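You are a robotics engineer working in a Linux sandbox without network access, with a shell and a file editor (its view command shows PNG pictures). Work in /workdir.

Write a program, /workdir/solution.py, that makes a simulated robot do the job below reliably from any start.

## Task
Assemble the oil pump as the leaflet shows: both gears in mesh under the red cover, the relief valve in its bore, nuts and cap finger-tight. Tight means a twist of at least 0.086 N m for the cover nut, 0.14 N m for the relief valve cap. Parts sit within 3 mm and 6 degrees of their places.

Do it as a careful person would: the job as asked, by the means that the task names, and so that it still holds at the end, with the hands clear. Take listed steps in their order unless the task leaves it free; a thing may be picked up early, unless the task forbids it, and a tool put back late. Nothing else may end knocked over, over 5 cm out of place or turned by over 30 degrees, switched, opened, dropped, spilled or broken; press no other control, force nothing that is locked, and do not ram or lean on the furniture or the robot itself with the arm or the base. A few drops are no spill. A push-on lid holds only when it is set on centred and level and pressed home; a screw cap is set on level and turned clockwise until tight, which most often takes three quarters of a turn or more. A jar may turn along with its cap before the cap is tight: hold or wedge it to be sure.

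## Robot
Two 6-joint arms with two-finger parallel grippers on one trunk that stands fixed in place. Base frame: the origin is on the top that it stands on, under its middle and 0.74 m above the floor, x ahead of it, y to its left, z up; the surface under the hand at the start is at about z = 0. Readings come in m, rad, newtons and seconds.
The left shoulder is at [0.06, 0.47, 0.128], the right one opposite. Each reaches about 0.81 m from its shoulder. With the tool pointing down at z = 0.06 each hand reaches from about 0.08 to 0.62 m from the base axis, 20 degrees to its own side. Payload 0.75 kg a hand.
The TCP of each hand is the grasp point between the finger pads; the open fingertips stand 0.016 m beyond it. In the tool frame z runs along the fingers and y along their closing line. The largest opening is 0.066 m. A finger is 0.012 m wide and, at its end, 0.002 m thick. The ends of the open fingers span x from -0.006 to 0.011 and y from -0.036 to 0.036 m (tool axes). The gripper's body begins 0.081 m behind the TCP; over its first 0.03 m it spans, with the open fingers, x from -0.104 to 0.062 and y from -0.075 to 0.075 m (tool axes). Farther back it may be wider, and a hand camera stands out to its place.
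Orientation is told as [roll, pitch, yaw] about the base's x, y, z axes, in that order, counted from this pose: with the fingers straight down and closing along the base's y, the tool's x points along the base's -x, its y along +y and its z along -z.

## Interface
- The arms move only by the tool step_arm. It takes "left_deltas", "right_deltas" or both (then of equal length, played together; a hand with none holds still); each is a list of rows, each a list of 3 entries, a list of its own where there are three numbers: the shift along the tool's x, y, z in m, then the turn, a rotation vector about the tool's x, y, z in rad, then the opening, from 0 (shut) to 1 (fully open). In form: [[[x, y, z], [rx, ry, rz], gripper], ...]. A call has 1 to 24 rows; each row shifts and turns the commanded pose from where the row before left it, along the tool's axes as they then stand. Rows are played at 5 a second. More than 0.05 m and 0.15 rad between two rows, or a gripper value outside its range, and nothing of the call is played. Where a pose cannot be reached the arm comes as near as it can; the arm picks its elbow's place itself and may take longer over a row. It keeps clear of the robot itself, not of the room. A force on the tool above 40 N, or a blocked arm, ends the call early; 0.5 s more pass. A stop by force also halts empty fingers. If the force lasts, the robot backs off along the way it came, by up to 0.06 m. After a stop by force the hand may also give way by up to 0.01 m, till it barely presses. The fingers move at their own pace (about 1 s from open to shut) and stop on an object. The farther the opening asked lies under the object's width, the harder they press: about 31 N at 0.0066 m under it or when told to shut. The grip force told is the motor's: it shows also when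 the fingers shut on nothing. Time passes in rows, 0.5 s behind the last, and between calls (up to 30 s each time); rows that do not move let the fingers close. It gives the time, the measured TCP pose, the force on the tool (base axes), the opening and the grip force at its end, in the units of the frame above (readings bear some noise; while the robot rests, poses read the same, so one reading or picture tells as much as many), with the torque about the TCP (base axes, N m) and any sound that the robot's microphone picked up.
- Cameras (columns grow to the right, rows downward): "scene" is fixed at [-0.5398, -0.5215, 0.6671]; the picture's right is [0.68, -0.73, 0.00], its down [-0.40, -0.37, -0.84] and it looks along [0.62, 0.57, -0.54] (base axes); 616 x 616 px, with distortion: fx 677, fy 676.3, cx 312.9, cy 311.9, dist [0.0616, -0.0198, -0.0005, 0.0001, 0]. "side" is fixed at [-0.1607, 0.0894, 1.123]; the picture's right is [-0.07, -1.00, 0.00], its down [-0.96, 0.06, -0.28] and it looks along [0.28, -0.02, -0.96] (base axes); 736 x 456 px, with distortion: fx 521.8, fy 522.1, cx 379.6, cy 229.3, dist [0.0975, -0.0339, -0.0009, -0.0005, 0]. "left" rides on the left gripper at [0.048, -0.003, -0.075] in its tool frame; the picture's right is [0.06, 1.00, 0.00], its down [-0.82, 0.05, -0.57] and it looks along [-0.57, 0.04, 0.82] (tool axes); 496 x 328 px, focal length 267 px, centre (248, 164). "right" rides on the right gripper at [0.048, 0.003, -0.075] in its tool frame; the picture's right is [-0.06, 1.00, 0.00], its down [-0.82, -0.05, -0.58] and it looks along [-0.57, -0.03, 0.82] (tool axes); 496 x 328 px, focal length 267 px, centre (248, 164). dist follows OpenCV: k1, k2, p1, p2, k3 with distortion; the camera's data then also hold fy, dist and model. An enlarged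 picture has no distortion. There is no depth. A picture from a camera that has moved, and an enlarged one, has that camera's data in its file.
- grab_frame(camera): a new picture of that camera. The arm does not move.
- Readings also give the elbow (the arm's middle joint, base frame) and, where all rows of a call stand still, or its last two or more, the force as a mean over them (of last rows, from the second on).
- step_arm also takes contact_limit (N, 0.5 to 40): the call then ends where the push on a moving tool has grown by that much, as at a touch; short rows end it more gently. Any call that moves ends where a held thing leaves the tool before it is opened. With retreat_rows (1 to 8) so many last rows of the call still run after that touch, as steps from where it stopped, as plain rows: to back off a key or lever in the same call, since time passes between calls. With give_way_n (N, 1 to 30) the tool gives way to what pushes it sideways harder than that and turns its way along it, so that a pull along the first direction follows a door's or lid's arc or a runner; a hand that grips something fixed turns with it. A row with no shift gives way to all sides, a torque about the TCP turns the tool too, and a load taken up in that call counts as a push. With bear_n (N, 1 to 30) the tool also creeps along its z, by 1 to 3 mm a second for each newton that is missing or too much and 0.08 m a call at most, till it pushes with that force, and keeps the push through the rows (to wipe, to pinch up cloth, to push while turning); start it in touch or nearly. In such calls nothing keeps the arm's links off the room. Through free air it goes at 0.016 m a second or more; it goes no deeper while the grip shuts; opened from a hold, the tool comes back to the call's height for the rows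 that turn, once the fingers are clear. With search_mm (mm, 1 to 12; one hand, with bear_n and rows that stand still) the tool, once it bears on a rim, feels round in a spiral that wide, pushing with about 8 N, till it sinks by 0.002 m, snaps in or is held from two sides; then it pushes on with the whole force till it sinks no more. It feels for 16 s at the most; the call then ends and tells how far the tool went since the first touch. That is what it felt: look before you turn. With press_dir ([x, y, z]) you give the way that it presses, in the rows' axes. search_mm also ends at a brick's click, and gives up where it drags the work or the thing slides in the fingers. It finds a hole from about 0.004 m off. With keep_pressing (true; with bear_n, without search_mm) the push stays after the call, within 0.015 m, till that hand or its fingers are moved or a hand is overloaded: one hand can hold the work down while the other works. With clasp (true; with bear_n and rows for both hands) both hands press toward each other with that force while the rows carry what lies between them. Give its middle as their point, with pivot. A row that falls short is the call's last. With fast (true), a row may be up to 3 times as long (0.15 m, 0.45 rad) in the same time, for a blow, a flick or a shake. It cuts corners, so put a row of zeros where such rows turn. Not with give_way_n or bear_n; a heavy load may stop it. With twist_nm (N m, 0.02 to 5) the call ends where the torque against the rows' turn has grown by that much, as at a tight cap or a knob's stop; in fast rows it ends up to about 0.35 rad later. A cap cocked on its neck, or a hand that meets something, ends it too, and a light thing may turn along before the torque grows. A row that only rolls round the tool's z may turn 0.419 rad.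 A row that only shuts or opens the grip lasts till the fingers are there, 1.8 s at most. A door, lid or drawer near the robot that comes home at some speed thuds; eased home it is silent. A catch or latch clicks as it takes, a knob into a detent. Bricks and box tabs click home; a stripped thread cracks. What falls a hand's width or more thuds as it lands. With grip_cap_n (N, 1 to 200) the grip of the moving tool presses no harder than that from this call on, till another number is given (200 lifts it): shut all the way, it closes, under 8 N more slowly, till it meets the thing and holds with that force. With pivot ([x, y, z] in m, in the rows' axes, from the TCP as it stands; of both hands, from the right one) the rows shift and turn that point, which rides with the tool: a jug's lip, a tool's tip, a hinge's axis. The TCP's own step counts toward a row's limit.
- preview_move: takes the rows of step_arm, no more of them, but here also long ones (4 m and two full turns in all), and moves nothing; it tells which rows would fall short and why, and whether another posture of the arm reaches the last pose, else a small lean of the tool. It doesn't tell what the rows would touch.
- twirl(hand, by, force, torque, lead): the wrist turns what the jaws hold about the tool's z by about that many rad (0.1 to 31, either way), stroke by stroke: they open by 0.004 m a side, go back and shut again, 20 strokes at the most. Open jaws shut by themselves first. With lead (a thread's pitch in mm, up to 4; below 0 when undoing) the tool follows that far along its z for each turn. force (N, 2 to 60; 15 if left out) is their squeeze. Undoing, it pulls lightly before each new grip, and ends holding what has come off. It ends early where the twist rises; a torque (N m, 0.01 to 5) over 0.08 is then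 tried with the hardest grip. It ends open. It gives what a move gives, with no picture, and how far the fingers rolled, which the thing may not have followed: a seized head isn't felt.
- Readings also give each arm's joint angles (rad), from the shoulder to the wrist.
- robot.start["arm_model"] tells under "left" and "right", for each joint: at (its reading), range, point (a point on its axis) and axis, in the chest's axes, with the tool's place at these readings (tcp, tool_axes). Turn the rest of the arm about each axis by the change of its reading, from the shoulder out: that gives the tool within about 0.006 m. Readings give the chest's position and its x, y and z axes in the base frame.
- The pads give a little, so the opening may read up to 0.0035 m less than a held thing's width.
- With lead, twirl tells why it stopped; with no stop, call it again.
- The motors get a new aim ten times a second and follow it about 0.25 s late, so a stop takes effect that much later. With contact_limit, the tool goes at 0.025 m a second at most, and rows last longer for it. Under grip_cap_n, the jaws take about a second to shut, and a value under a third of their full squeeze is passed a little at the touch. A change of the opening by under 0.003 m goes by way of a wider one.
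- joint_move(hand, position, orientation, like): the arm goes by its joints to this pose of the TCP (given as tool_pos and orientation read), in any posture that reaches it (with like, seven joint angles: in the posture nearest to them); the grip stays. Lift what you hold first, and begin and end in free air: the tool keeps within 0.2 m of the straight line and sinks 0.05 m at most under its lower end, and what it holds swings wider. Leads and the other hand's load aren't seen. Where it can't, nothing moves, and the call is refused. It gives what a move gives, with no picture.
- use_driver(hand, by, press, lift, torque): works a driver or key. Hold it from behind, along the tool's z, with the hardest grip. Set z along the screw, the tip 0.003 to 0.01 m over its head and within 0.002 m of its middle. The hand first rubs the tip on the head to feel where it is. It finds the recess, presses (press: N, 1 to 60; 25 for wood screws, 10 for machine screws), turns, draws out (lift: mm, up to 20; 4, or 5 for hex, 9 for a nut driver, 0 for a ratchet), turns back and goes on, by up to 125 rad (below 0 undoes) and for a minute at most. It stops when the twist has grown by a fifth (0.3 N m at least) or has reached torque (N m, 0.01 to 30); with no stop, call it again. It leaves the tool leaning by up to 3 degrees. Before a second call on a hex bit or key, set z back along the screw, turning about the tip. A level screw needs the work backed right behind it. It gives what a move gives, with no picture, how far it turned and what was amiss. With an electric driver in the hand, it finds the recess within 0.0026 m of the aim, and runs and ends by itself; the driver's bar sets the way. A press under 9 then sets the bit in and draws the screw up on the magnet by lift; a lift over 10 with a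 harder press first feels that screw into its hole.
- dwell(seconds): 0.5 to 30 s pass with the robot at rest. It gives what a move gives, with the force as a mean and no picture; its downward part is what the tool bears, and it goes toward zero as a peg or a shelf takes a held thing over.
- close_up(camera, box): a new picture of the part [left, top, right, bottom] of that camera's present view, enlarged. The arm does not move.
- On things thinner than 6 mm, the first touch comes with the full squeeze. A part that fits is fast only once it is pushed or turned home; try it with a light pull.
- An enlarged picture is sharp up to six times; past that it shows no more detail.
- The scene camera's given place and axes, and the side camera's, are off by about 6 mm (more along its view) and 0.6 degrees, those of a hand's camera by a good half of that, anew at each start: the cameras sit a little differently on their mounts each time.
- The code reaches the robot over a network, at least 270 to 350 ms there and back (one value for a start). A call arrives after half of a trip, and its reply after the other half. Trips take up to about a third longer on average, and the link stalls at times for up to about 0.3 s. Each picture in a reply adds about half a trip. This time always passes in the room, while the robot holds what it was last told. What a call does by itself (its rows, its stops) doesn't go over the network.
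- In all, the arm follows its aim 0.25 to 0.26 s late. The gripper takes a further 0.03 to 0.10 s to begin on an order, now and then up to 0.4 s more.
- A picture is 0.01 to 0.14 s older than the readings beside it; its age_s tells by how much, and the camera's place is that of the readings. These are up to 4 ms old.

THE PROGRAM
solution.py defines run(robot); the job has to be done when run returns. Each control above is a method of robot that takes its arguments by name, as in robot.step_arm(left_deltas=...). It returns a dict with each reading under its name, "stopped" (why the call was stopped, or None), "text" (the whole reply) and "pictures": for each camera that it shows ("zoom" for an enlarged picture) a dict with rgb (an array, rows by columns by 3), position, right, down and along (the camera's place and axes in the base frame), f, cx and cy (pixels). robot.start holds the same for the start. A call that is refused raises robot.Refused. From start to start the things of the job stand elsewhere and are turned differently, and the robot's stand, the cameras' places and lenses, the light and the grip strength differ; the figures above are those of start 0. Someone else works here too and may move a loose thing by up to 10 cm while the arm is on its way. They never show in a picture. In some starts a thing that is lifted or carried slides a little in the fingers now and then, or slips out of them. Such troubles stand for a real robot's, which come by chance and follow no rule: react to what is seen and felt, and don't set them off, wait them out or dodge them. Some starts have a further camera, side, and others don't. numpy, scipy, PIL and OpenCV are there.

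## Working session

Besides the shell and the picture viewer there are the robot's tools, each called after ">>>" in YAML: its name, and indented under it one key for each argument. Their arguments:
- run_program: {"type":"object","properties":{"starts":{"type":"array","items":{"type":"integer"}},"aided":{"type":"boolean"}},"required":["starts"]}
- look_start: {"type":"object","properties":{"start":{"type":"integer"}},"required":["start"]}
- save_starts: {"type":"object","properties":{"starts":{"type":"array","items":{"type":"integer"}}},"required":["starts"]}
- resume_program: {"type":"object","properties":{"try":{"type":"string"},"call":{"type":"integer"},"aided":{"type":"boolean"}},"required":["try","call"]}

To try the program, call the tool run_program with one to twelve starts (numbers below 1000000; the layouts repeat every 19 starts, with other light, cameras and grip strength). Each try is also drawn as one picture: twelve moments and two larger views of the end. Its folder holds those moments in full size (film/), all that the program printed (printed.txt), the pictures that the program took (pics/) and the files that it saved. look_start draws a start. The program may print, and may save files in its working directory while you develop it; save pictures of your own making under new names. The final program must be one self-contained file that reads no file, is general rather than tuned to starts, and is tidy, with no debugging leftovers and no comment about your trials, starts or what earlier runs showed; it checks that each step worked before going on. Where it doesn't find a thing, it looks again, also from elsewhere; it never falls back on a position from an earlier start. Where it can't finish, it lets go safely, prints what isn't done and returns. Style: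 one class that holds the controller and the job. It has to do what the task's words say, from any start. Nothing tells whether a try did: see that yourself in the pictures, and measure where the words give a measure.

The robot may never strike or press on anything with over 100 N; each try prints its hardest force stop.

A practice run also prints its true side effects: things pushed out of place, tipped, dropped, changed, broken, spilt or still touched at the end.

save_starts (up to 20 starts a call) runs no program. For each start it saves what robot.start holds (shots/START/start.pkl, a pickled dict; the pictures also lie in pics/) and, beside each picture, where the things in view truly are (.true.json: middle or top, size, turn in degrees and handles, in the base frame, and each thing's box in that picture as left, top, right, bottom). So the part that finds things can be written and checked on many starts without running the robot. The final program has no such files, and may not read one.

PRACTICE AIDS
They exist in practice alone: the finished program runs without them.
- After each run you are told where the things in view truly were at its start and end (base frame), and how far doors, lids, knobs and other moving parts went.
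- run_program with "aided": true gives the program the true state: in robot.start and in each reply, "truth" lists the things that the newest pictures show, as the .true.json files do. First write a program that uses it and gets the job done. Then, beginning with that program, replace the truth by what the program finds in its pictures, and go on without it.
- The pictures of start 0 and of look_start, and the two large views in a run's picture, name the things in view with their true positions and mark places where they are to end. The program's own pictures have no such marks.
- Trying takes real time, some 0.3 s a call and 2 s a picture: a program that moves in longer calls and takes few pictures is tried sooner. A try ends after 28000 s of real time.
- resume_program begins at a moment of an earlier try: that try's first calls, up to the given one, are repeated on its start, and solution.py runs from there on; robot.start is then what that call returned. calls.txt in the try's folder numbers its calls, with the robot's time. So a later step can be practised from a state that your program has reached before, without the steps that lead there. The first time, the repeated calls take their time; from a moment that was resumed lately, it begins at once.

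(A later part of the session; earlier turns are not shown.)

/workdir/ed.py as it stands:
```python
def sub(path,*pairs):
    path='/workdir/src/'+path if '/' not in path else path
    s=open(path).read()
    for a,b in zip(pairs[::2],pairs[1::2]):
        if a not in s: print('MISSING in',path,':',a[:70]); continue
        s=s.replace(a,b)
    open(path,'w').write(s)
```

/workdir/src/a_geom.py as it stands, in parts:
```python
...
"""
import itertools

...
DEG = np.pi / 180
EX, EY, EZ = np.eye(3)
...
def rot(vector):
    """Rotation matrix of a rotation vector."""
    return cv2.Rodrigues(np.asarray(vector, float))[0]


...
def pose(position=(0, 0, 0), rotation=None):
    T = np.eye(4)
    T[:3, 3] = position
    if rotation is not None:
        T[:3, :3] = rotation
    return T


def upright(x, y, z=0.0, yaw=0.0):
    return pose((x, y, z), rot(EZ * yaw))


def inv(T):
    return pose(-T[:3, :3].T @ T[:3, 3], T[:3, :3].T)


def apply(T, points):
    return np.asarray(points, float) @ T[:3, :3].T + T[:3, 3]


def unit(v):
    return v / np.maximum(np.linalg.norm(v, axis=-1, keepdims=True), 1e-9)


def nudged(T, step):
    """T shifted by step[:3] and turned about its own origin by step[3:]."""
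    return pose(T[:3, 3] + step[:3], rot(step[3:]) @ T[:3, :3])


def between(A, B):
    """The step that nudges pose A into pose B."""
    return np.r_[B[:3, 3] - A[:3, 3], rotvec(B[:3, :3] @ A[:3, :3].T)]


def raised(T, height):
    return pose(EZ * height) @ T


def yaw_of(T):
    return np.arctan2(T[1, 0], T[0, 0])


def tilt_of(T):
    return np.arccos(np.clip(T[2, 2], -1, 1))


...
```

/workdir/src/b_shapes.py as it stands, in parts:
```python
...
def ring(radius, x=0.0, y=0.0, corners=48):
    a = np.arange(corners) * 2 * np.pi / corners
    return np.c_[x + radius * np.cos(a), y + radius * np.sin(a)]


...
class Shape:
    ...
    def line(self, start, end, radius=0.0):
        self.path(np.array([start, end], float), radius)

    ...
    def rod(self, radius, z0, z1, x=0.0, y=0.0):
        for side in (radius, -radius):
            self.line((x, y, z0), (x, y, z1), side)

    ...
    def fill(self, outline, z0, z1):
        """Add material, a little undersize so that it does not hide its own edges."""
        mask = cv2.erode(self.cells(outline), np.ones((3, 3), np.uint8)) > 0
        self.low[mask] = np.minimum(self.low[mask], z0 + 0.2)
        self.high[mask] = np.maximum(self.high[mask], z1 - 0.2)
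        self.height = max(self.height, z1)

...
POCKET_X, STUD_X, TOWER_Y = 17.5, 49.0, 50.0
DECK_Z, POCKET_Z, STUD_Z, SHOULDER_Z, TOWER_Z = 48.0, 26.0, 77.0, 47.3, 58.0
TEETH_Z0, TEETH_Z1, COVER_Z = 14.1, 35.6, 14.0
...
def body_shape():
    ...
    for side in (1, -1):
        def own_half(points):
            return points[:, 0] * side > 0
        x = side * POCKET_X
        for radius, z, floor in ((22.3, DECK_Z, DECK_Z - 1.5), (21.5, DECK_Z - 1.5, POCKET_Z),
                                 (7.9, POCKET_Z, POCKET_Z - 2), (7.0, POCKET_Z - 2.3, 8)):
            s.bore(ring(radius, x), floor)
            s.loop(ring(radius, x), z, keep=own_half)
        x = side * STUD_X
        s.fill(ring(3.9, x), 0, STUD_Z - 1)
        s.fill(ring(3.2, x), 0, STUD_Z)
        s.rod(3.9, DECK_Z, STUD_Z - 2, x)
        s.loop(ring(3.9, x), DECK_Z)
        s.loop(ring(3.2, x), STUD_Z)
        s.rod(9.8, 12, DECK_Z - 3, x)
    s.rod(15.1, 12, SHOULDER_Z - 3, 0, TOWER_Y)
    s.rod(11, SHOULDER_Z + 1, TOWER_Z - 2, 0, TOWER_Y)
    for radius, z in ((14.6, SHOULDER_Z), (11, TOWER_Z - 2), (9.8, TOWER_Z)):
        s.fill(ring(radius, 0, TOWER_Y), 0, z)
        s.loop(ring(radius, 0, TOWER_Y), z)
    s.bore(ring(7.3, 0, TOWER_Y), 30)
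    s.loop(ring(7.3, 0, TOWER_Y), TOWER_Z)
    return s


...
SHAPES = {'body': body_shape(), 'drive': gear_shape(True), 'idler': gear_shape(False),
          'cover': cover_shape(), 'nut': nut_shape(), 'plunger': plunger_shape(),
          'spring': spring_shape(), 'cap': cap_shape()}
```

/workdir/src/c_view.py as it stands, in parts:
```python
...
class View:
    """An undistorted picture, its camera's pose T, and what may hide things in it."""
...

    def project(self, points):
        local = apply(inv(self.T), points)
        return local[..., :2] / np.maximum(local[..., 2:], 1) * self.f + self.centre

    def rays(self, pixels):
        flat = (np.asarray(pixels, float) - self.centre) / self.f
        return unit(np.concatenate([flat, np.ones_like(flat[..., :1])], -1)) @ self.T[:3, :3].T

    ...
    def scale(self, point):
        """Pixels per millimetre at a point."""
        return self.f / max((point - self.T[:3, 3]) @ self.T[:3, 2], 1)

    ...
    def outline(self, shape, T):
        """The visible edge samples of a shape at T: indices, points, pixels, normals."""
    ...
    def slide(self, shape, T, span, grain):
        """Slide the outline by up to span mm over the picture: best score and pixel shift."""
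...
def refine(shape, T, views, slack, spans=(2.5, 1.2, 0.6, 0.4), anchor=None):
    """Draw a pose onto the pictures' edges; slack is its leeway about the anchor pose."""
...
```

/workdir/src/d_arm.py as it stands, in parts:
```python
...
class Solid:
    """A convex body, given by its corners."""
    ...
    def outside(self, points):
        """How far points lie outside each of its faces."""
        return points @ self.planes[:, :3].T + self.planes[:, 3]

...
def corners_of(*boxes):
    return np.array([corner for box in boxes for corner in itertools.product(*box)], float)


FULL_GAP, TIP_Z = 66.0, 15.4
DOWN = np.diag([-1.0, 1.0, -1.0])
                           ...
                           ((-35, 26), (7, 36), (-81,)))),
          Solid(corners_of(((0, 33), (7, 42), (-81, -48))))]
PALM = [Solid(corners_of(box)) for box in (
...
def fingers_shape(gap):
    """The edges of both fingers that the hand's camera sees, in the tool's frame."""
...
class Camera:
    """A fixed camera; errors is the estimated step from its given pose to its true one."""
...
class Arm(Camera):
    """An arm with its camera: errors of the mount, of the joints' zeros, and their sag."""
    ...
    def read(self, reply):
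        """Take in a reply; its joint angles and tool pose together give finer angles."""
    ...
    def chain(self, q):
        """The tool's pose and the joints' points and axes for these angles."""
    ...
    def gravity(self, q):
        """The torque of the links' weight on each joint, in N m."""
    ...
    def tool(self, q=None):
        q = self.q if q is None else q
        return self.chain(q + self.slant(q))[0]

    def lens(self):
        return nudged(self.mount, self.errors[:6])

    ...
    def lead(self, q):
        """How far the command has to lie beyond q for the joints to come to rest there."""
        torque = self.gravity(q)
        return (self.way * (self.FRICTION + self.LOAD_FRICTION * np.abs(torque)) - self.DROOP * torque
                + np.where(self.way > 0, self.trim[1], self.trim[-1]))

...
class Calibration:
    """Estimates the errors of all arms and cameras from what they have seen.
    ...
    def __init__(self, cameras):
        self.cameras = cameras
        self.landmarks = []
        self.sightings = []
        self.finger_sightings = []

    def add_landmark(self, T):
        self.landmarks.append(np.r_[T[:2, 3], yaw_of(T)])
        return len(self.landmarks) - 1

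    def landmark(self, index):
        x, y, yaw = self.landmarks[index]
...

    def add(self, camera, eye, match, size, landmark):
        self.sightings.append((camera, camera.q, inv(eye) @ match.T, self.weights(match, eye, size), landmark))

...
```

View /workdir/tmp/a.jpg

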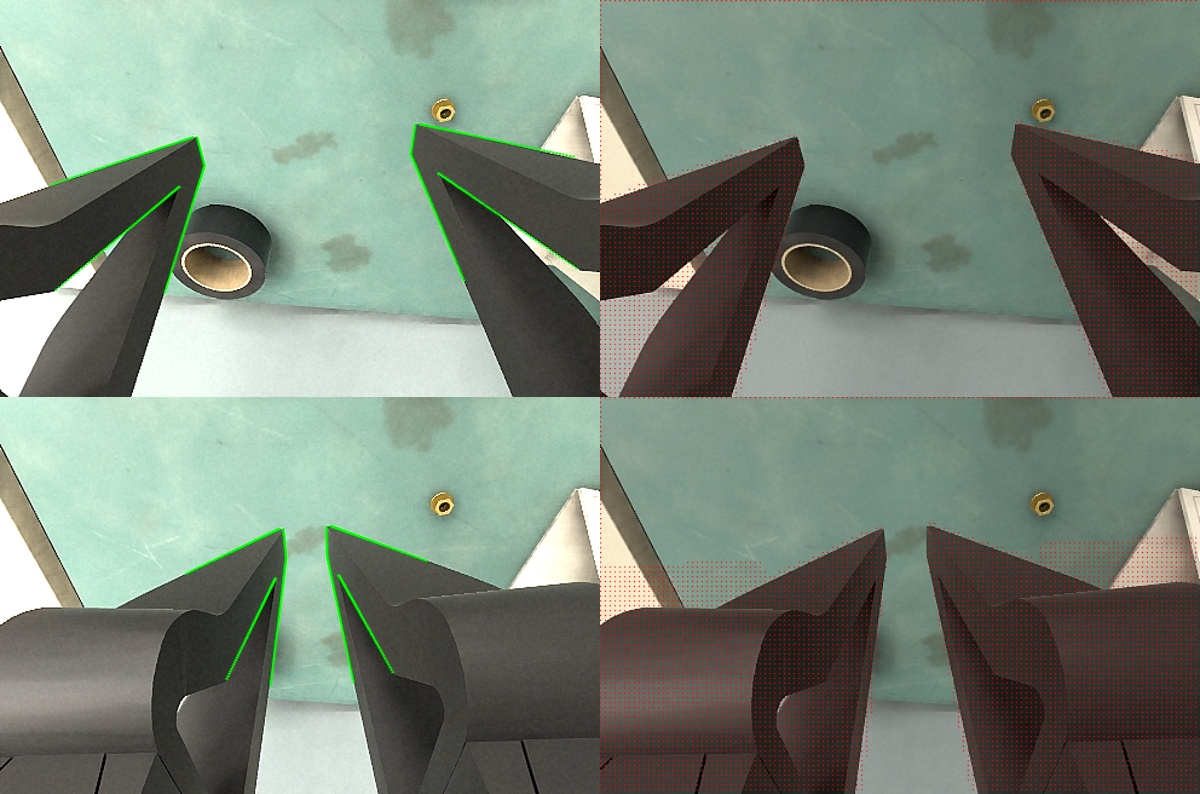

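```bash
cd /workdir; cat ed.py; python3 - <<'E'
from ed import sub
sub('src/d_arm.py',"((0, 33), (7, 42), (-81, -48))","((0, 29.5), (7, 42), (-81, -51))")
sub('src/d_arm.py','''        self.finger_sightings = []

''','''        self.finger_sightings = []
        ends = np.cumsum([len(camera.errors) for camera in cameras])
        self.columns = {c: np.arange(end - len(c.errors), end) for c, end in zip(cameras, ends)}
        self.doubt = np.concatenate([camera.doubt for camera in cameras])
        self.spread = np.diag(self.doubt ** 2)

''')
s=open('src/d_arm.py').read()
s=s[:s.index("    def add(self, camera, eye")]+'''    def add(self, camera, eye, match, size, index):
        """Take in a match; it opens a new landmark unless it agrees with that of this index."""
        weights = self.weights(match, eye, size)
        if index is not None:
            misfit = between(match.T, self.landmark(index))
            spread = self.expected(camera, index) + np.linalg.inv(weights.T @ weights)
            if misfit @ np.linalg.solve(spread, misfit) > 40:
                index = None
        if index is None:
            index = self.add_landmark(match.T)
        self.sightings.append((camera, camera.q, inv(eye) @ match.T, weights, index))
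        self.solve()
        return index

    def add_fingers(self, arm, match):
        self.finger_sightings.append((arm, inv(arm.lens()) @ match.T, self.weights(match, arm.lens(), 40)))
        self.solve()

    def slopes(self, camera, q, point, index):
        which = np.r_[self.columns[camera], len(self.doubt) + 3 * index + np.arange(3)]
        return which, np.c_[camera.slopes(q, point), -np.eye(6)[:, [0, 1, 5]]]

    def expected(self, camera, index):
        """The covariance of a landmark's pose as this camera would see it now."""
        which, slopes = self.slopes(camera, camera.q, self.landmark(index)[:3, 3], index)
        return slopes @ self.spread[np.ix_(which, which)] @ slopes.T

    def solve(self, rounds=2):
        loose = np.zeros(3 * len(self.landmarks))
        prior = np.r_[self.doubt ** -2, loose + 1e-4]
        for _ in range(rounds):
            terms = []
            for arm, seen, weights in self.finger_sightings:
                slopes = np.eye(6)
                slopes[:3, 3:] = np.cross(np.eye(3), -arm.lens()[:3, 3]).T
                terms.append((self.columns[arm][:6], slopes, between(arm.lens() @ seen, np.eye(4)), weights))
            for camera, q, seen, weights, index in self.sightings:
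                T = camera.eye(q) @ seen
                terms.append((*self.slopes(camera, q, T[:3, 3], index), between(T, self.landmark(index)), weights))
            normal = np.diag(prior)
            pull = -prior * np.concatenate([camera.errors for camera in self.cameras] + [loose])
            for which, slopes, misfit, weights in terms:
                slopes, misfit = weights @ slopes, weights @ misfit
                trust = 1 / np.sqrt(1 + misfit @ misfit / 12)
                normal[np.ix_(which, which)] += trust * slopes.T @ slopes
                pull[which] += trust * slopes.T @ misfit
            self.spread = np.linalg.inv(normal)
            step = self.spread @ pull
            for camera in self.cameras:
                camera.errors += step[self.columns[camera]]
            for landmark, change in zip(self.landmarks, step[len(self.doubt):].reshape(-1, 3)):
                landmark += change


'''
open('src/d_arm.py','w').write(s)
sub('src/b_shapes.py','''        x = side * STUD_X
        s.fill(ring(3.9, x), 0, STUD_Z - 1)''','''        s.rod(9.8, 12, DECK_Z - 3, side * STUD_X)
    s.rod(15.1, 12, SHOULDER_Z - 3, 0, TOWER_Y)
    s.spacing = 0.7
    for x in (STUD_X, -STUD_X):
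        s.fill(ring(3.9, x), 0, STUD_Z - 1)''')
sub('src/b_shapes.py','''        s.rod(9.8, 12, DECK_Z - 3, x)
    s.rod(15.1, 12, SHOULDER_Z - 3, 0, TOWER_Y)
''','')
open('src/c_view.py','a').write('''def locate(view, shape, T, span, turn, depth=0.0):
    """Find a shape within span mm, turn rad about its own z and depth mm in height of T."""
    turn, step = min(turn, shape.period / 2), min(2.4 / shape.reach, 0.17)
    middle, eye = apply(T, EZ * shape.height / 2), view.T[:3, 3]
    tries = []
    for k in range(-round(turn / step), round(turn / step) + 1):
        for level in range(-round(depth / 8), round(depth / 8) + 1):
            guess = raised(T @ upright(0, 0, 0, k * step), 8 * level)
            tries.append((*view.slide(shape, guess, span, 0.9 if shape.reach > 30 else 0.5), guess))
    matches = []
    for _, shift, guess in sorted(tries, key=lambda t: -t[0])[:2]:
        swing = rot(np.cross(unit(middle - eye), view.rays(view.project(middle) + shift)))
        guess = pose(eye - swing @ eye, swing) @ guess
        spans = (3, 2, 1.2, 0.6, 0.4, 0.3)[shape.reach < 30:]
        matches.append(refine(shape, guess, [view], [10, 10, 10, 0.1, 0.1, 0.1], spans))
    return max(matches, key=lambda match: match.share)


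''')
E
cat > src/e_bench.py <<'E'
# ---------------------------------------------------------- model of the bench

# Where each kind is gripped: x and z of the pads' middle, width, turn between grips, cost.
GRIPS = {'drive': [(0, 43, 13, 18 * DEG, 0)], 'idler': [(0, 43, 13, 18 * DEG, 0)],
         'cover': [(2, 8, 56.5, np.pi, 0), (POCKET_X, 20.5, 22, 15 * DEG, 25)],
         'nut': [(0, 8, 14, 60 * DEG, 0)], 'plunger': [(0, 32.5, 6.4, 15 * DEG, 0)],
         'spring': [(0, 24, 12, 15 * DEG, 0)], 'cap': [(0, 20, 27, 60 * DEG, 0)]}
PAD_Z = 11.0
TIGHT = {'nut': 0.086, 'cap': 0.14}
# Each part's place in the body's frame, and how far over it the part begins to engage.
SEATS = {'drive': (upright(-POCKET_X, 0, POCKET_Z - TEETH_Z0), DECK_Z - POCKET_Z),
         'idler': (upright(POCKET_X, 0, POCKET_Z - TEETH_Z0, 18 * DEG), DECK_Z - POCKET_Z),
         'cover': (upright(0, 0, DECK_Z), 34.0),
         'nut': (upright(STUD_X, 0, DECK_Z + COVER_Z), STUD_Z - DECK_Z - COVER_Z),
         'plunger': (upright(0, TOWER_Y, 31), 27.0),
         'spring': (upright(0, TOWER_Y, 40), 18.0),
         'cap': (upright(0, TOWER_Y, SHOULDER_Z), TOWER_Z - SHOULDER_Z)}


def thinned(points, spacing):
    return points[np.unique((points / spacing).round(), axis=0, return_index=True)[1]]


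def tube(radius, start, end):
    """Points on the surface of a column."""
    centres = np.linspace(start, end, int(np.linalg.norm(np.subtract(end, start)) / 15) + 2)
    circle = np.pad(ring(radius, corners=int(radius / 2.5) + 4), ((0, 0), (0, 1)))
    return (centres[:, None] + circle).reshape(-1, 3)


class Part:
    """A part of the pump and what is known of it."""

    def __init__(self, kind, T):
        self.kind, self.shape, self.T = kind, SHAPES[kind], T
        self.cloud = thinned(self.shape.edges[:, :3], 3)
        self.solid = Solid(corners_of(np.c_[self.cloud.min(0), self.cloud.max(0)]))
        self.landmark = None  # its index in the calibration, while it stands on the table
        self.seat = None      # its pose in the body's frame, once it is in


class Grip:
    """A pose G of the tool in a part's frame."""

    def __init__(self, G, width, lean, cost):
        self.G, self.width, self.lean, self.cost = G, width, lean, cost
        self.wide = min(width + 12, FULL_GAP)


def grips_of(kind, leans):
    pads = pose((0 if kind in TIGHT else -3, 0, -PAD_Z))
    return [Grip(upright(x, 0, z, turn) @ pose(rotation=rot(EY * lean) @ DOWN) @ pads, width, lean,
                 cost + (8 + 40 * abs(lean) if lean else 0))
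            for x, z, width, step, cost in GRIPS[kind]
            for turn in np.arange(round(2 * np.pi / step)) * step for lean in leans]


class Bench:
    """What stands on the bench, and the poses and routes that keep clear of it."""

    def __init__(self, arms):
        self.arms = arms
        self.parts = []
        self.fixtures = {'post': (np.vstack([tube(48, (0, 0, 0), (0, 0, 60)),
                                             tube(22, (0, 0, 60), (-125, 0, 460))]), 9)}
        for arm in arms:
            self.fixtures[arm.name] = np.vstack([tube(100, arm.base, arm.base + 12 * EZ),
                                                 tube(62, arm.base, arm.base + 85 * EZ),
                                                 tube(38, arm.base, arm.base + 160 * EZ)]), 6

    def obstacles(self, but=()):
        """Points on everything except these parts, and the margin to keep from each."""
        clouds = list(self.fixtures.values())
        clouds += [(apply(part.T, part.cloud), 0 if part.seat is not None or part.kind == 'body' else 2)
                   for part in self.parts if part not in but]
        return np.vstack([np.c_[points, np.full(len(points), margin)] for points, margin in clouds])

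    def clearance(self, arm, T, gap, obstacles, load=None):
        """The room left round the gripper at tool pose T, and round the load in it."""
        solids = arm.solids(T, gap) + ([(load.solid, T @ arm.hold)] if load else [])
        near = obstacles[np.linalg.norm(obstacles[:, :3] - apply(T, -80 * EZ), axis=1) < 190]
        room = min(apply(T, corners_of(((-104, 62), (-26, 26), (-75,)), ((0,), (-75, 75), (-81,))))[:, 2].min() - 6, 40)
        for solid, at in solids if len(near) else ():
            room = min(room, (solid.outside(apply(inv(at), near[:, :3])).max(1) - near[:, 3]).min())
        return room

    def pose_cost(self, arm, T, gap, obstacles, rise):
        """How awkward it is to come down by rise to tool pose T; infinite if it cannot be done."""
        q = arm.solve(T)
        if q is None or arm.solve(raised(T, rise)) is None:
            return np.inf
        room = self.clearance(arm, T, gap, obstacles)
        high = obstacles[obstacles[:, 3] > 2]
        roomy = min(self.clearance(arm, raised(T, h), gap, high) for h in (0, rise))
        if min(room, roomy) < 0:
            return np.inf
        reach = np.linalg.norm((apply(T, -200 * EZ) - arm.base)[:2])
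        return (4 * max(5 - room, 0) + 0.5 * max(25 - roomy, 0) + 0.15 * max(reach - 480, 190 - reach, 0)
                + abs(q[5]) + 20 * max(abs(q[5]) - 2.6, 0) + 30 * max(0.6 - q[4], 0))

    def lifted(self, arm, T, height):
        """The joint angles for a pose over T, drawn in or out as far as the reach demands."""
        outward = unit((T[:3, 3] - arm.base) * (1, 1, 0))
        for shift in (0, -20, 20, -45, 45, -80):
            q = arm.solve(pose(outward * shift + EZ * height) @ T)
            if q is not None:
                return q
        return None

    @staticmethod
    def stride(a, b):
        """The number of rows that it takes from one set of joint angles to another."""
        change = np.abs(b - a)
        return max(np.linalg.norm(change[:3] * (15, 13, 11)), 7.5 * (change[0] + change[3] + change[5]), 7 * change[4])

    def route(self, arm, goal):
        """Joint waypoints from where the arm is to the goal that keep clear of everything."""
        obstacles = self.obstacles([arm.held])
        gap = max(arm.gap, arm.opening)
        start, end = arm.tool(), arm.tool(goal)

        def room(q):
            T = arm.tool(q)
            lowest = apply(T @ arm.hold, arm.held.cloud)[:, 2].min() if arm.held else T[2, 3] - TIP_Z
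            return min(lowest, self.clearance(arm, T, gap, obstacles, arm.held))

        def clear(a, b):
            key = a.tobytes() + b.tobytes()
            if key not in checked:
                steps = np.linspace(a, b, int(2 * self.stride(a, b)) + 2)
                checked[key] = all(room(q) > min(12, *[r - 2 + 3 * self.stride(q, e) for e, r in ends])
                                   for q in steps)
            return checked[key]

        checked, ends = {}, [(q, room(q)) for q in (arm.q, goal)]
        ups, downs = ([q] + [self.lifted(arm, T, h) for h in (35, 75, 120, 190)]
                      for q, T in ((arm.q, start), (goal, end)))
        random = np.random.default_rng(0)
        for detours in (0, 12, 60):
            vias = [] if detours else [None]
            while len(vias) < detours:
                place = start[:3, 3] + random.random() * (end - start)[:3, 3] + random.normal(0, 90, 3)
                place[0], place[2] = np.clip(place[0], 0, 420), random.uniform(130, 280)
                via = arm.solve(pose(place, DOWN))
                if via is not None:
                    via[5] = arm.q[5] + (goal - arm.q)[5] * random.choice([0, 1, random.uniform(-0.5, 1.5)])
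                    vias += [via] * int(abs(via[5]) < 3)
            routes = [[q for q in (arm.q, up, via, down, goal) if q is not None]
                      for up, via, down in itertools.product(ups, vias, downs)]
            for waypoints in sorted(routes, key=lambda r: sum(map(self.stride, r, r[1:]))):
                if all(map(clear, waypoints, waypoints[1:])):
                    return waypoints
        return None

    def best_grip(self, part, source, targets, rise, leans):
        """The cheapest (cost, arm, grip, target) that takes a part from one pose to another."""
        obstacles, costs = self.obstacles([part]), {}

        def cost(arm, T, gap, height):
            key = arm.name, gap, (T * (20, 20, 20, 1) + 0.123).round().astype(int).tobytes()
            if key not in costs:
                costs[key] = self.pose_cost(arm, T, gap, obstacles, height)
            return costs[key]

        best = np.inf, None, None, None
        for arm, grip in itertools.product(self.arms, grips_of(part.kind, leans)):
            T = source @ grip.G
            if abs(T[2, 1]) < 0.17 and T[2, 2] < -0.45 and grip.cost < best[0]:
                taking = grip.cost + cost(arm, T, grip.wide, 35)
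                for target in targets if taking < best[0] else ():
                    total = taking + cost(arm, target @ grip.G, grip.width + 6, rise)
                    if total < best[0]:
                        best = total, arm, grip, target
        return best


E
cat > src/f_job.py <<'E'
# ------------------------------------------------------------------- the job

class Setback(Exception):
    """A step did not work as planned."""


class PumpAssembly:
    """Drives the robot through the leaflet's steps."""

    def __init__(self, robot):
        self.robot = robot
        self.arms = [Arm(name, robot.start) for name in ('left', 'right')]
        self.watchers = [Camera(name, robot.start) for name in ('side', 'scene')
                         if name in robot.start['pictures']]
        self.calibration = Calibration(self.arms + self.watchers)
        self.bench = Bench(self.arms)
        self.body = None

    # ---- moving

    def order(self, control, **arguments):
        try:
            reply = getattr(self.robot, control)(**arguments)
        except self.robot.Refused as refusal:
            raise Setback(f'{control} was refused: {refusal}') from None
        for arm in self.arms:
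            arm.read(reply)
        self.reply = reply  #DBG
        return reply

    def anchor(self, arm):
        """Set the command afresh, since rows only tell changes of it; needs free air."""
        arm.command = arm.q - arm.DROOP * arm.gravity(arm.q)
        T = arm.chain(arm.command)[0]
        self.order('joint_move', hand=arm.name, position=(T[:3, 3] / 1000).tolist(),
                   orientation=Rotation.from_matrix(T[:3, :3] @ DOWN).as_euler('xyz').tolist(),
                   like=np.insert(arm.q, 2, 0).tolist())

    def send(self, arm, commands, **options):
        """Play joint commands as rows, splitting those that are too long."""
        rows, at = [], arm.chain(arm.command)[0]
        for command in commands:
            step = between(np.eye(4), inv(at) @ arm.chain(command)[0])
            rolls = np.array_equal(command[:5], arm.command[:5])
            pieces = int(max(np.linalg.norm(step[:3]) / 46, np.linalg.norm(step[3:]) / (0.41 if rolls else 0.145))) + 1
            for q in np.linspace(arm.command, command, pieces + 1)[1:]:
                to = arm.chain(q)[0]
                step, at = between(np.eye(4), inv(at) @ to), to
                step[:5] *= not rolls
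                rows.append([(step[:3] / 1000).tolist(), step[3:].tolist(), arm.opening / FULL_GAP])
            arm.command = command
        for first in range(0, len(rows), 24):
            reply = self.order('step_arm', **{arm.name + '_deltas': rows[first:first + 24]}, **options)
            if reply['stopped']:
                arm.command = arm.q + arm.lead(arm.q)
                if not options:
                    raise Setback(f"the {arm.name} arm was stopped: {reply['stopped']}")
                break
        return reply

    def follow(self, arm, waypoints, pace=1.0):
        """Ease through joint waypoints, leading each joint by its friction, and learn that lead."""
        run = np.r_[0, np.cumsum(list(map(Bench.stride, waypoints, waypoints[1:])))]
        count = int(run[-1] / pace) + 3
        speed = np.minimum(np.minimum(np.arange(1, count + 1) / 2, (np.arange(count, 0, -1) / 3) ** 2), 1)
        marks = np.cumsum(speed) / speed.sum() * run[-1]
        path = np.column_stack([np.interp(marks, run, joint) for joint in np.transpose(waypoints)])
        moving = np.ptp(waypoints, axis=0) > arm.LEAST_STEP
        commands, last = [], arm.q
        for q in path:
            arm.way = np.where(moving & (q != last), np.sign(q - last), arm.way)
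            commands.append(np.where(moving, q + arm.lead(q), arm.command))
            last = q
        q0 = arm.q  #DBG
        self.send(arm, commands)
        self.moves.append((arm.name, self.reply['time_s'], q0, last, arm.q, arm.command, arm.way, moving, arm.gravity(last), arm.held and arm.held.kind))  #DBG
        short = np.where(moving, last - arm.q, 0)
        if np.abs(short).max() > 0.05:
            arm.command = arm.q + arm.lead(arm.q)
            raise Setback(f'the {arm.name} arm fell short')
        far = np.ptp(waypoints, axis=0)[:3].max() > 0.15
        for way, trim in arm.trim.items():
            trim += np.where(arm.way == way, 0.8, 0.5 * far) * short
            np.clip(trim, -0.025, 0.025, out=trim)

    def glide(self, arm, T, pace=0.5):
        """Move the tool along a straight line."""
        start = arm.tool()
        step = between(start, T)
        pieces = int(np.linalg.norm(step[:3]) / 8) + 1
        waypoints = [arm.solve(nudged(start, step * (k + 1) / pieces)) for k in range(pieces)]
        if any(q is None or abs(q[5] - arm.q[5]) > np.pi for q in waypoints):
            raise Setback(f'a pose is out of the reach of the {arm.name} arm')
        self.follow(arm, [arm.q] + waypoints, pace)

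    def settle(self, arm, T, tolerance):
        """Glide to T and correct till the tool is within tolerance of it."""
        for _ in range(4):
            miss = between(arm.tool(), T)
            if np.linalg.norm(miss * (1, 1, 0.3, 40, 40, 25)) < tolerance:
                break
            self.glide(arm, T)
        self.log('settle', _, between(arm.tool(), T) * K)  #DBG

    def travel(self, arm, T):
        goal = arm.solve(T)
        waypoints = None if goal is None else self.bench.route(arm, goal)
        if waypoints is None:
            raise Setback(f'the {arm.name} arm has no clear way')
        self.follow(arm, waypoints)
        self.log('travel', len(waypoints), between(arm.tool(), T) * K)  #DBG

    def set_fingers(self, arm, opening, **options):
        arm.opening = float(np.clip(opening, 0, FULL_GAP))
        self.send(arm, [arm.command], **options)

    def park(self, arm):
        self.travel(arm, pose(arm.base + (270, 0, 170), DOWN))

    # ---- looking

    def close_up(self, camera, T, box, but=None):
        """An enlarged view of a box given in the frame T."""
        whole = View(camera.picture, camera.eye(camera.q))
        pixels = np.clip(whole.project(apply(T, corners_of(box))), 0, whole.size)
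        size = whole.size * np.clip((np.ptp(pixels, axis=0) / whole.size).max(), 1 / 6, 1)
        corner = np.clip((pixels.min(0) + pixels.max(0) - size) / 2, 0, whole.size - size)
        reply = self.robot.close_up(camera=camera.name, box=[int(v) for v in np.r_[corner, corner + size]])
        self.note(reply)  #DBG
        return View(reply['pictures']['zoom'], whole.T, self.blockers(camera, but))

    def blockers(self, camera, but):
        parts = [(part.shape, part.T) for part in self.bench.parts if part is not but]
        if camera in self.arms:
            return camera.solids(camera.tool(), camera.gap)[:4] + parts
        return [solid for arm in self.arms for solid in arm.solids(arm.tool(), arm.gap)] + parts

    def view_of(self, camera, part, margin):
        return self.close_up(camera, part.T, np.c_[part.cloud.min(0) - margin, part.cloud.max(0) + margin], part)

    def find_fingers(self, arm):
        """Learn where the camera sits on the hand from how it sees the open fingers."""
        shape = fingers_shape(arm.gap)
        view = View(arm.picture, arm.lens())
        _, shift = view.slide(shape, np.eye(4), 8, 0.4)
        guess = pose(view.T[:3, :2] @ shift / view.scale(np.zeros(3)))
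        match = refine(shape, guess, [view], [4, 4, 4, 0.01, 0.01, 0.01], (3, 2, 1, 0.6, 0.4, 0.3))
        self.log('fingers', match.share)  #DBG
        if match.share > 0.8:
            self.calibration.add_fingers(arm, match)

    def update_places(self):
        for part in self.bench.parts:
            if part.seat is not None:
                part.T = self.body.T @ part.seat
        for arm in self.arms:
            if arm.held:
                arm.held.T = arm.tool() @ arm.hold

    def look(self, camera, part):
        """Measure a part that stands on the table."""
        self.update_places()
        doubt = np.array([9, 9, 6, 0, 0, 0.03])
        if part.landmark is not None:
            doubt = np.sqrt(np.diag(self.calibration.expected(camera, part.landmark)))
        span = 3 * doubt[:2].max() + 5
        view = self.view_of(camera, part, span)
        match = locate(view, part.shape, part.T, span, 3 * doubt[5], 2.5 * doubt[2])
        if match.share < 0.55 or match.count < 60:
            self.show('lost_' + part.kind, view, part, match)  #DBG
            raise Setback(f'the {part.kind} is not where it was')
        part.landmark = self.calibration.add(camera, view.T, match, part.shape.reach, part.landmark)
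        for other in self.bench.parts:
            if other.landmark is not None:
                other.T = self.calibration.landmark(other.landmark)
        view.T = camera.eye(camera.q)
        self.update_places()
        view.blockers = self.blockers(camera, part)
        part.T = refine(part.shape, part.T, [view], [2, 2, 0.3, 1e-4, 1e-4, 0.03], (1, 0.5, 0.3)).T
        self.update_places()
        self.show('look_' + part.kind, view, part, match)  #DBG

    def look_in_hand(self, arm):
        """Measure how the held part sits in the fingers; returns the view."""
        part = arm.held
        self.update_places()
        view = self.view_of(arm, part, 12)
        back = inv(arm.tool())
        local = view.moved(back)
        _, shift = local.slide(part.shape, arm.hold, 6, 0.5)
        guess = pose(local.T[:3, :2] @ shift / local.scale(arm.hold[:3, 3])) @ arm.hold
        match = refine(part.shape, guess, [local], [2, 0.5, 0.7, 0.02, 0.1, 0.05], (2, 1.2, 0.6, 0.4, 0.3), arm.hold)
        self.log('hold change', between(arm.hold, match.T) * K, 'gap', arm.gap)  #DBG
        arm.hold = match.T
        self.update_places()
        self.show('held_' + part.kind, view, part, match)  #DBG
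        return view

    # ---- handling

    def pick(self, arm, part, grip):
        arm.opening = FULL_GAP
        tips = part.shape.height + TIP_Z - (part.T @ grip.G)[2, 3]
        self.travel(arm, arm.tool(self.bench.lifted(arm, part.T @ grip.G, tips + 45)))
        self.look(arm, part)
        arm.opening = grip.wide
        self.settle(arm, raised(part.T @ grip.G, tips + 5), 1.5)
        self.look(arm, part)
        self.settle(arm, part.T @ grip.G, 0.5)
        self.set_fingers(arm, 0)
        self.log('gap', arm.gap, 'force', self.reply[arm.name + '_grasp_force'])  #DBG
        arm.held, arm.hold, part.landmark = part, inv(arm.tool()) @ part.T, None
        self.look_in_hand(arm)
        self.glide(arm, raised(arm.tool(), 25))
        self.look_in_hand(arm)

    def lower(self, arm, T, step=5.0):
        """Go down to T step by step; returns by how much something held the tool up."""
        trim = {way: values.copy() for way, values in arm.trim.items()}
        left = (arm.tool() - T)[2, 3]
        while left > 0.8:
            drop = min(step, left)
            self.glide(arm, raised(T, left - drop))
            gone = left - (arm.tool() - T)[2, 3]
            left -= gone
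            self.log('lower', between(arm.tool(), T) * K, self.reply[arm.name + '_ft_force'])  #DBG
            if gone < 0.3 * drop:
                arm.trim = trim
                break
        return left

    def offer(self, arm, seat, height):
        """Hold the part true over its seat, this high."""
        self.travel(arm, raised(self.body.T @ seat, height + 25) @ inv(arm.hold))
        self.look_in_hand(arm)
        self.look(arm, self.body)
        self.settle(arm, raised(self.body.T @ seat, height + 3) @ inv(arm.hold), 0.8)
        self.look_in_hand(arm)
        self.look(arm, self.body)
        self.settle(arm, raised(self.body.T @ seat, height) @ inv(arm.hold), 0.35)


E
python3 - <<'E'
import sys; sys.path.insert(0,'/workdir')
from ed import sub
sub('/workdir/src/c_view.py','''    def project(self, points):''','''    def moved(self, T):
        """The same view, told in another frame."""
        other = copy.copy(self)
        other.T, other.blockers = T @ self.T, [(blocker, T @ at) for blocker, at in self.blockers]
        return other

    def project(self, points):''')
sub('/workdir/src/a_geom.py','import itertools','import copy\nimport itertools')
E
cat > /workdir/dbg.py <<'E'
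import pickle, time, traceback
np.set_printoptions(precision=2, suppress=True, linewidth=200)
K = np.array([1, 1, 1, 57.3, 57.3, 57.3])
NAMES={'oil pump body':'body','drive gear':'drive','idler gear':'idler','pump cover':'cover','cover nut':'nut','relief plunger':'plunger','relief spring':'spring','relief valve cap':'cap'}
def true_pose(t):
    k=NAMES[t['name']]; c=np.array(t['centre'])*1000
    T=upright(c[0],c[1],t['foot_top_z'][0]*1000,t['yaw']*DEG)
    if k=='body': T=T@pose((0,-13.5,0))
    return T
class Dev(PumpAssembly):
    def __init__(self, robot):
        self.reply = robot.start; self.moves = []; self.n = 0; self.t0 = time.time(); self.truth = robot.start.get('truth'); self.lf = open('log.txt', 'w'); self.kept = []
        super().__init__(robot)
    def log(self, *a):
        print('%.0f/%.0f' % (self.reply['time_s'], time.time() - self.t0), *[round(float(x), 3) if isinstance(x, (float, np.floating)) else x for x in a], file=self.lf, flush=True)
    def note(self, reply):
        self.truth = reply.get('truth') or self.truth
    def show(self, name, view, part, match):
        self.n += 1
        T = match.T if name.startswith('lost') else part.T
        self.log('#%d' % self.n, name, 'share', match.share, match.count, 'T', T[:3, 3], 'yaw %.1f tilt %.1f' % (yaw_of(T) / DEG, tilt_of(T) / DEG), 'lm', part.landmark)
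        im = view.rgb[:, :, ::-1].copy()
        for u, v in view.outline(part.shape, T)[2][::2]: im[int(round(v)), int(round(u))] = (0, 255, 0)
        cv2.imwrite('v%03d_%s.jpg' % (self.n, name), im)
    def state(self, tag):
        self.log('STATE', tag)
        for a in self.arms: self.log(a.name, a.errors[:6] * K, a.errors[6:] / DEG, a.trim[1] * 1e3, a.trim[-1] * 1e3)
        pickle.dump(self.moves, open('moves.pkl', 'wb'))
    def truth_survey(self):
        for t in self.truth:
            if t['name'] in NAMES: self.bench.parts.append(Part(NAMES[t['name']], true_pose(t)))
            if t['name'] == 'leaflet':
                T = upright(t['centre'][0] * 1000, t['centre'][1] * 1000, 0, t['yaw'] * DEG)
                self.bench.fixtures['leaflet'] = apply(T, [(x, -96 + 139 * s, 265 * s) for x in np.linspace(-210, 210, 29) for s in np.linspace(0, 1, 21)]), 15
        self.body = [p for p in self.bench.parts if p.kind == 'body'][0]
    def tell(self, *kinds):
        self.note(self.robot.grab_frame(camera='side'))
        b = [true_pose(t) for t in self.truth if t['name'] == 'oil pump body']
        for t in self.truth:
            if NAMES.get(t['name']) in kinds + ('body',): self.log('TRUE', t['name'], t['centre'], t['foot_top_z'], t['yaw'], t['tilt'], (inv(b[0]) @ true_pose(t))[:3, 3] if b else '')
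E
cat > /workdir/exp4.py <<'E'
def run(robot):
    j=Dev(robot)
    try: go(j)
    except Exception: traceback.print_exc(); j.log(traceback.format_exc())
    j.state('end')
def go(j):
    j.truth_survey()
    for a in j.arms: j.find_fingers(a); j.anchor(a)
    for a in j.arms: j.park(a)
    P={p.kind:p for p in j.bench.parts}
    for a in j.arms:
        for yaw in(-1.2,1.2):
            j.travel(a,upright(j.body.T[0,3]-20,j.body.T[1,3]+np.sign(a.base[1])*30,135,yaw)@pose(rotation=DOWN)); j.look(a,j.body)
        j.park(a)
    j.state('cal')
    last=None
    for k in('drive','idler','cover','plunger','spring'):
        p=P[k]; seat,rise=SEATS[k]
        step={'drive':36,'idler':36,'cover':360}.get(k,15)
        seats=[seat@upright(0,0,0,t*DEG) for t in range(0,360,step)]
        t0=time.time(); c,a,g,T=j.bench.best_grip(p,p.T,[j.body.T@s for s in seats],rise+28,[0])
        j.log('PLAN',k,c,a and a.name,time.time()-t0)
        if last and last is not a: j.park(last)
        last=a; seat=inv(j.body.T)@T
        j.pick(a,p,g); j.offer(a,seat,rise+2)
        left=j.lower(a,raised(j.body.T@seat,-3 if k in('drive','idler','cover') else 0)@inv(a.hold))
        j.look_in_hand(a); j.log('REL',between(seat,inv(j.body.T)@p.T)*K)
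        j.set_fingers(a,g.width+7); a.held=None; p.seat=seat
        j.glide(a,raised(a.tool(),35)); j.tell(k); j.look(a,j.body); j.state(k)
E
cd /workdir; cat > mk.sh <<'E'
cat src/[a-y]_*.py dbg.py $1 > solution.py; python3 -m py_compile solution.py
E
sh mk.sh exp4.py
```

```text
def sub(path,*pairs):
    path='/workdir/src/'+path if '/' not in path else path
    s=open(path).read()
    for a,b in zip(pairs[::2],pairs[1::2]):
        if a not in s: print('MISSING in',path,':',a[:70]); continue
        s=s.replace(a,b)
    open(path,'w').write(s)
```

>>> run_program:
  starts: [2]
  aided: true

```text
start 2: the program ran to its end; ended at 309 s after 188 calls; force stops 0; side effects: none; picture: runs/009_start2/film.png
truly, at the start (base frame, m): oil pump body middle [0.203, -0.011, 0.039], turned 114.0 degrees; drive gear middle [0.118, -0.195, 0.035], turned -60.0 degrees; idler gear middle [0.182, 0.279, 0.025], turned -37.0 degrees; pump cover middle [0.092, 0.167, 0.013], turned -32.0 degrees; relief plunger middle [0.318, -0.403, 0.018], turned -127.0 degrees; relief spring middle [0.215, -0.137, 0.014], turned 153.0 degrees; cover nut middle [0.05, -0.102, 0.006], turned 62.0 degrees; cover nut middle [0.067, -0.255, 0.006], turned -72.0 degrees; relief valve cap middle [0.274, -0.123, 0.017], turned -3.0 degrees; leaflet middle [0.44, -0.085, 0.133], turned -92.0 degrees; duct tape middle [0.5, -0.45, 0.024], turned -78.0 degrees
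truly, at the end (base frame, m): oil pump body middle [0.203, -0.011, 0.039], turned 114.0 degrees; drive gear middle [0.221, -0.022, 0.047], turned -65.0 degrees; pump cover middle [0.213, -0.007, 0.061], turned 114.0 degrees; relief plunger middle [0.168, -0.027, 0.052], turned -49.0 degrees; relief spring middle [0.167, -0.027, 0.062], turned -171.0 degrees; cover nut middle [0.05, -0.102, 0.006], turned 62.0 degrees; cover nut middle [0.067, -0.255, 0.006], turned -72.0 degrees; relief valve cap middle [0.274, -0.123, 0.017], turned -3.0 degrees; leaflet middle [0.44, -0.085, 0.133], turned -92.0 degrees
```

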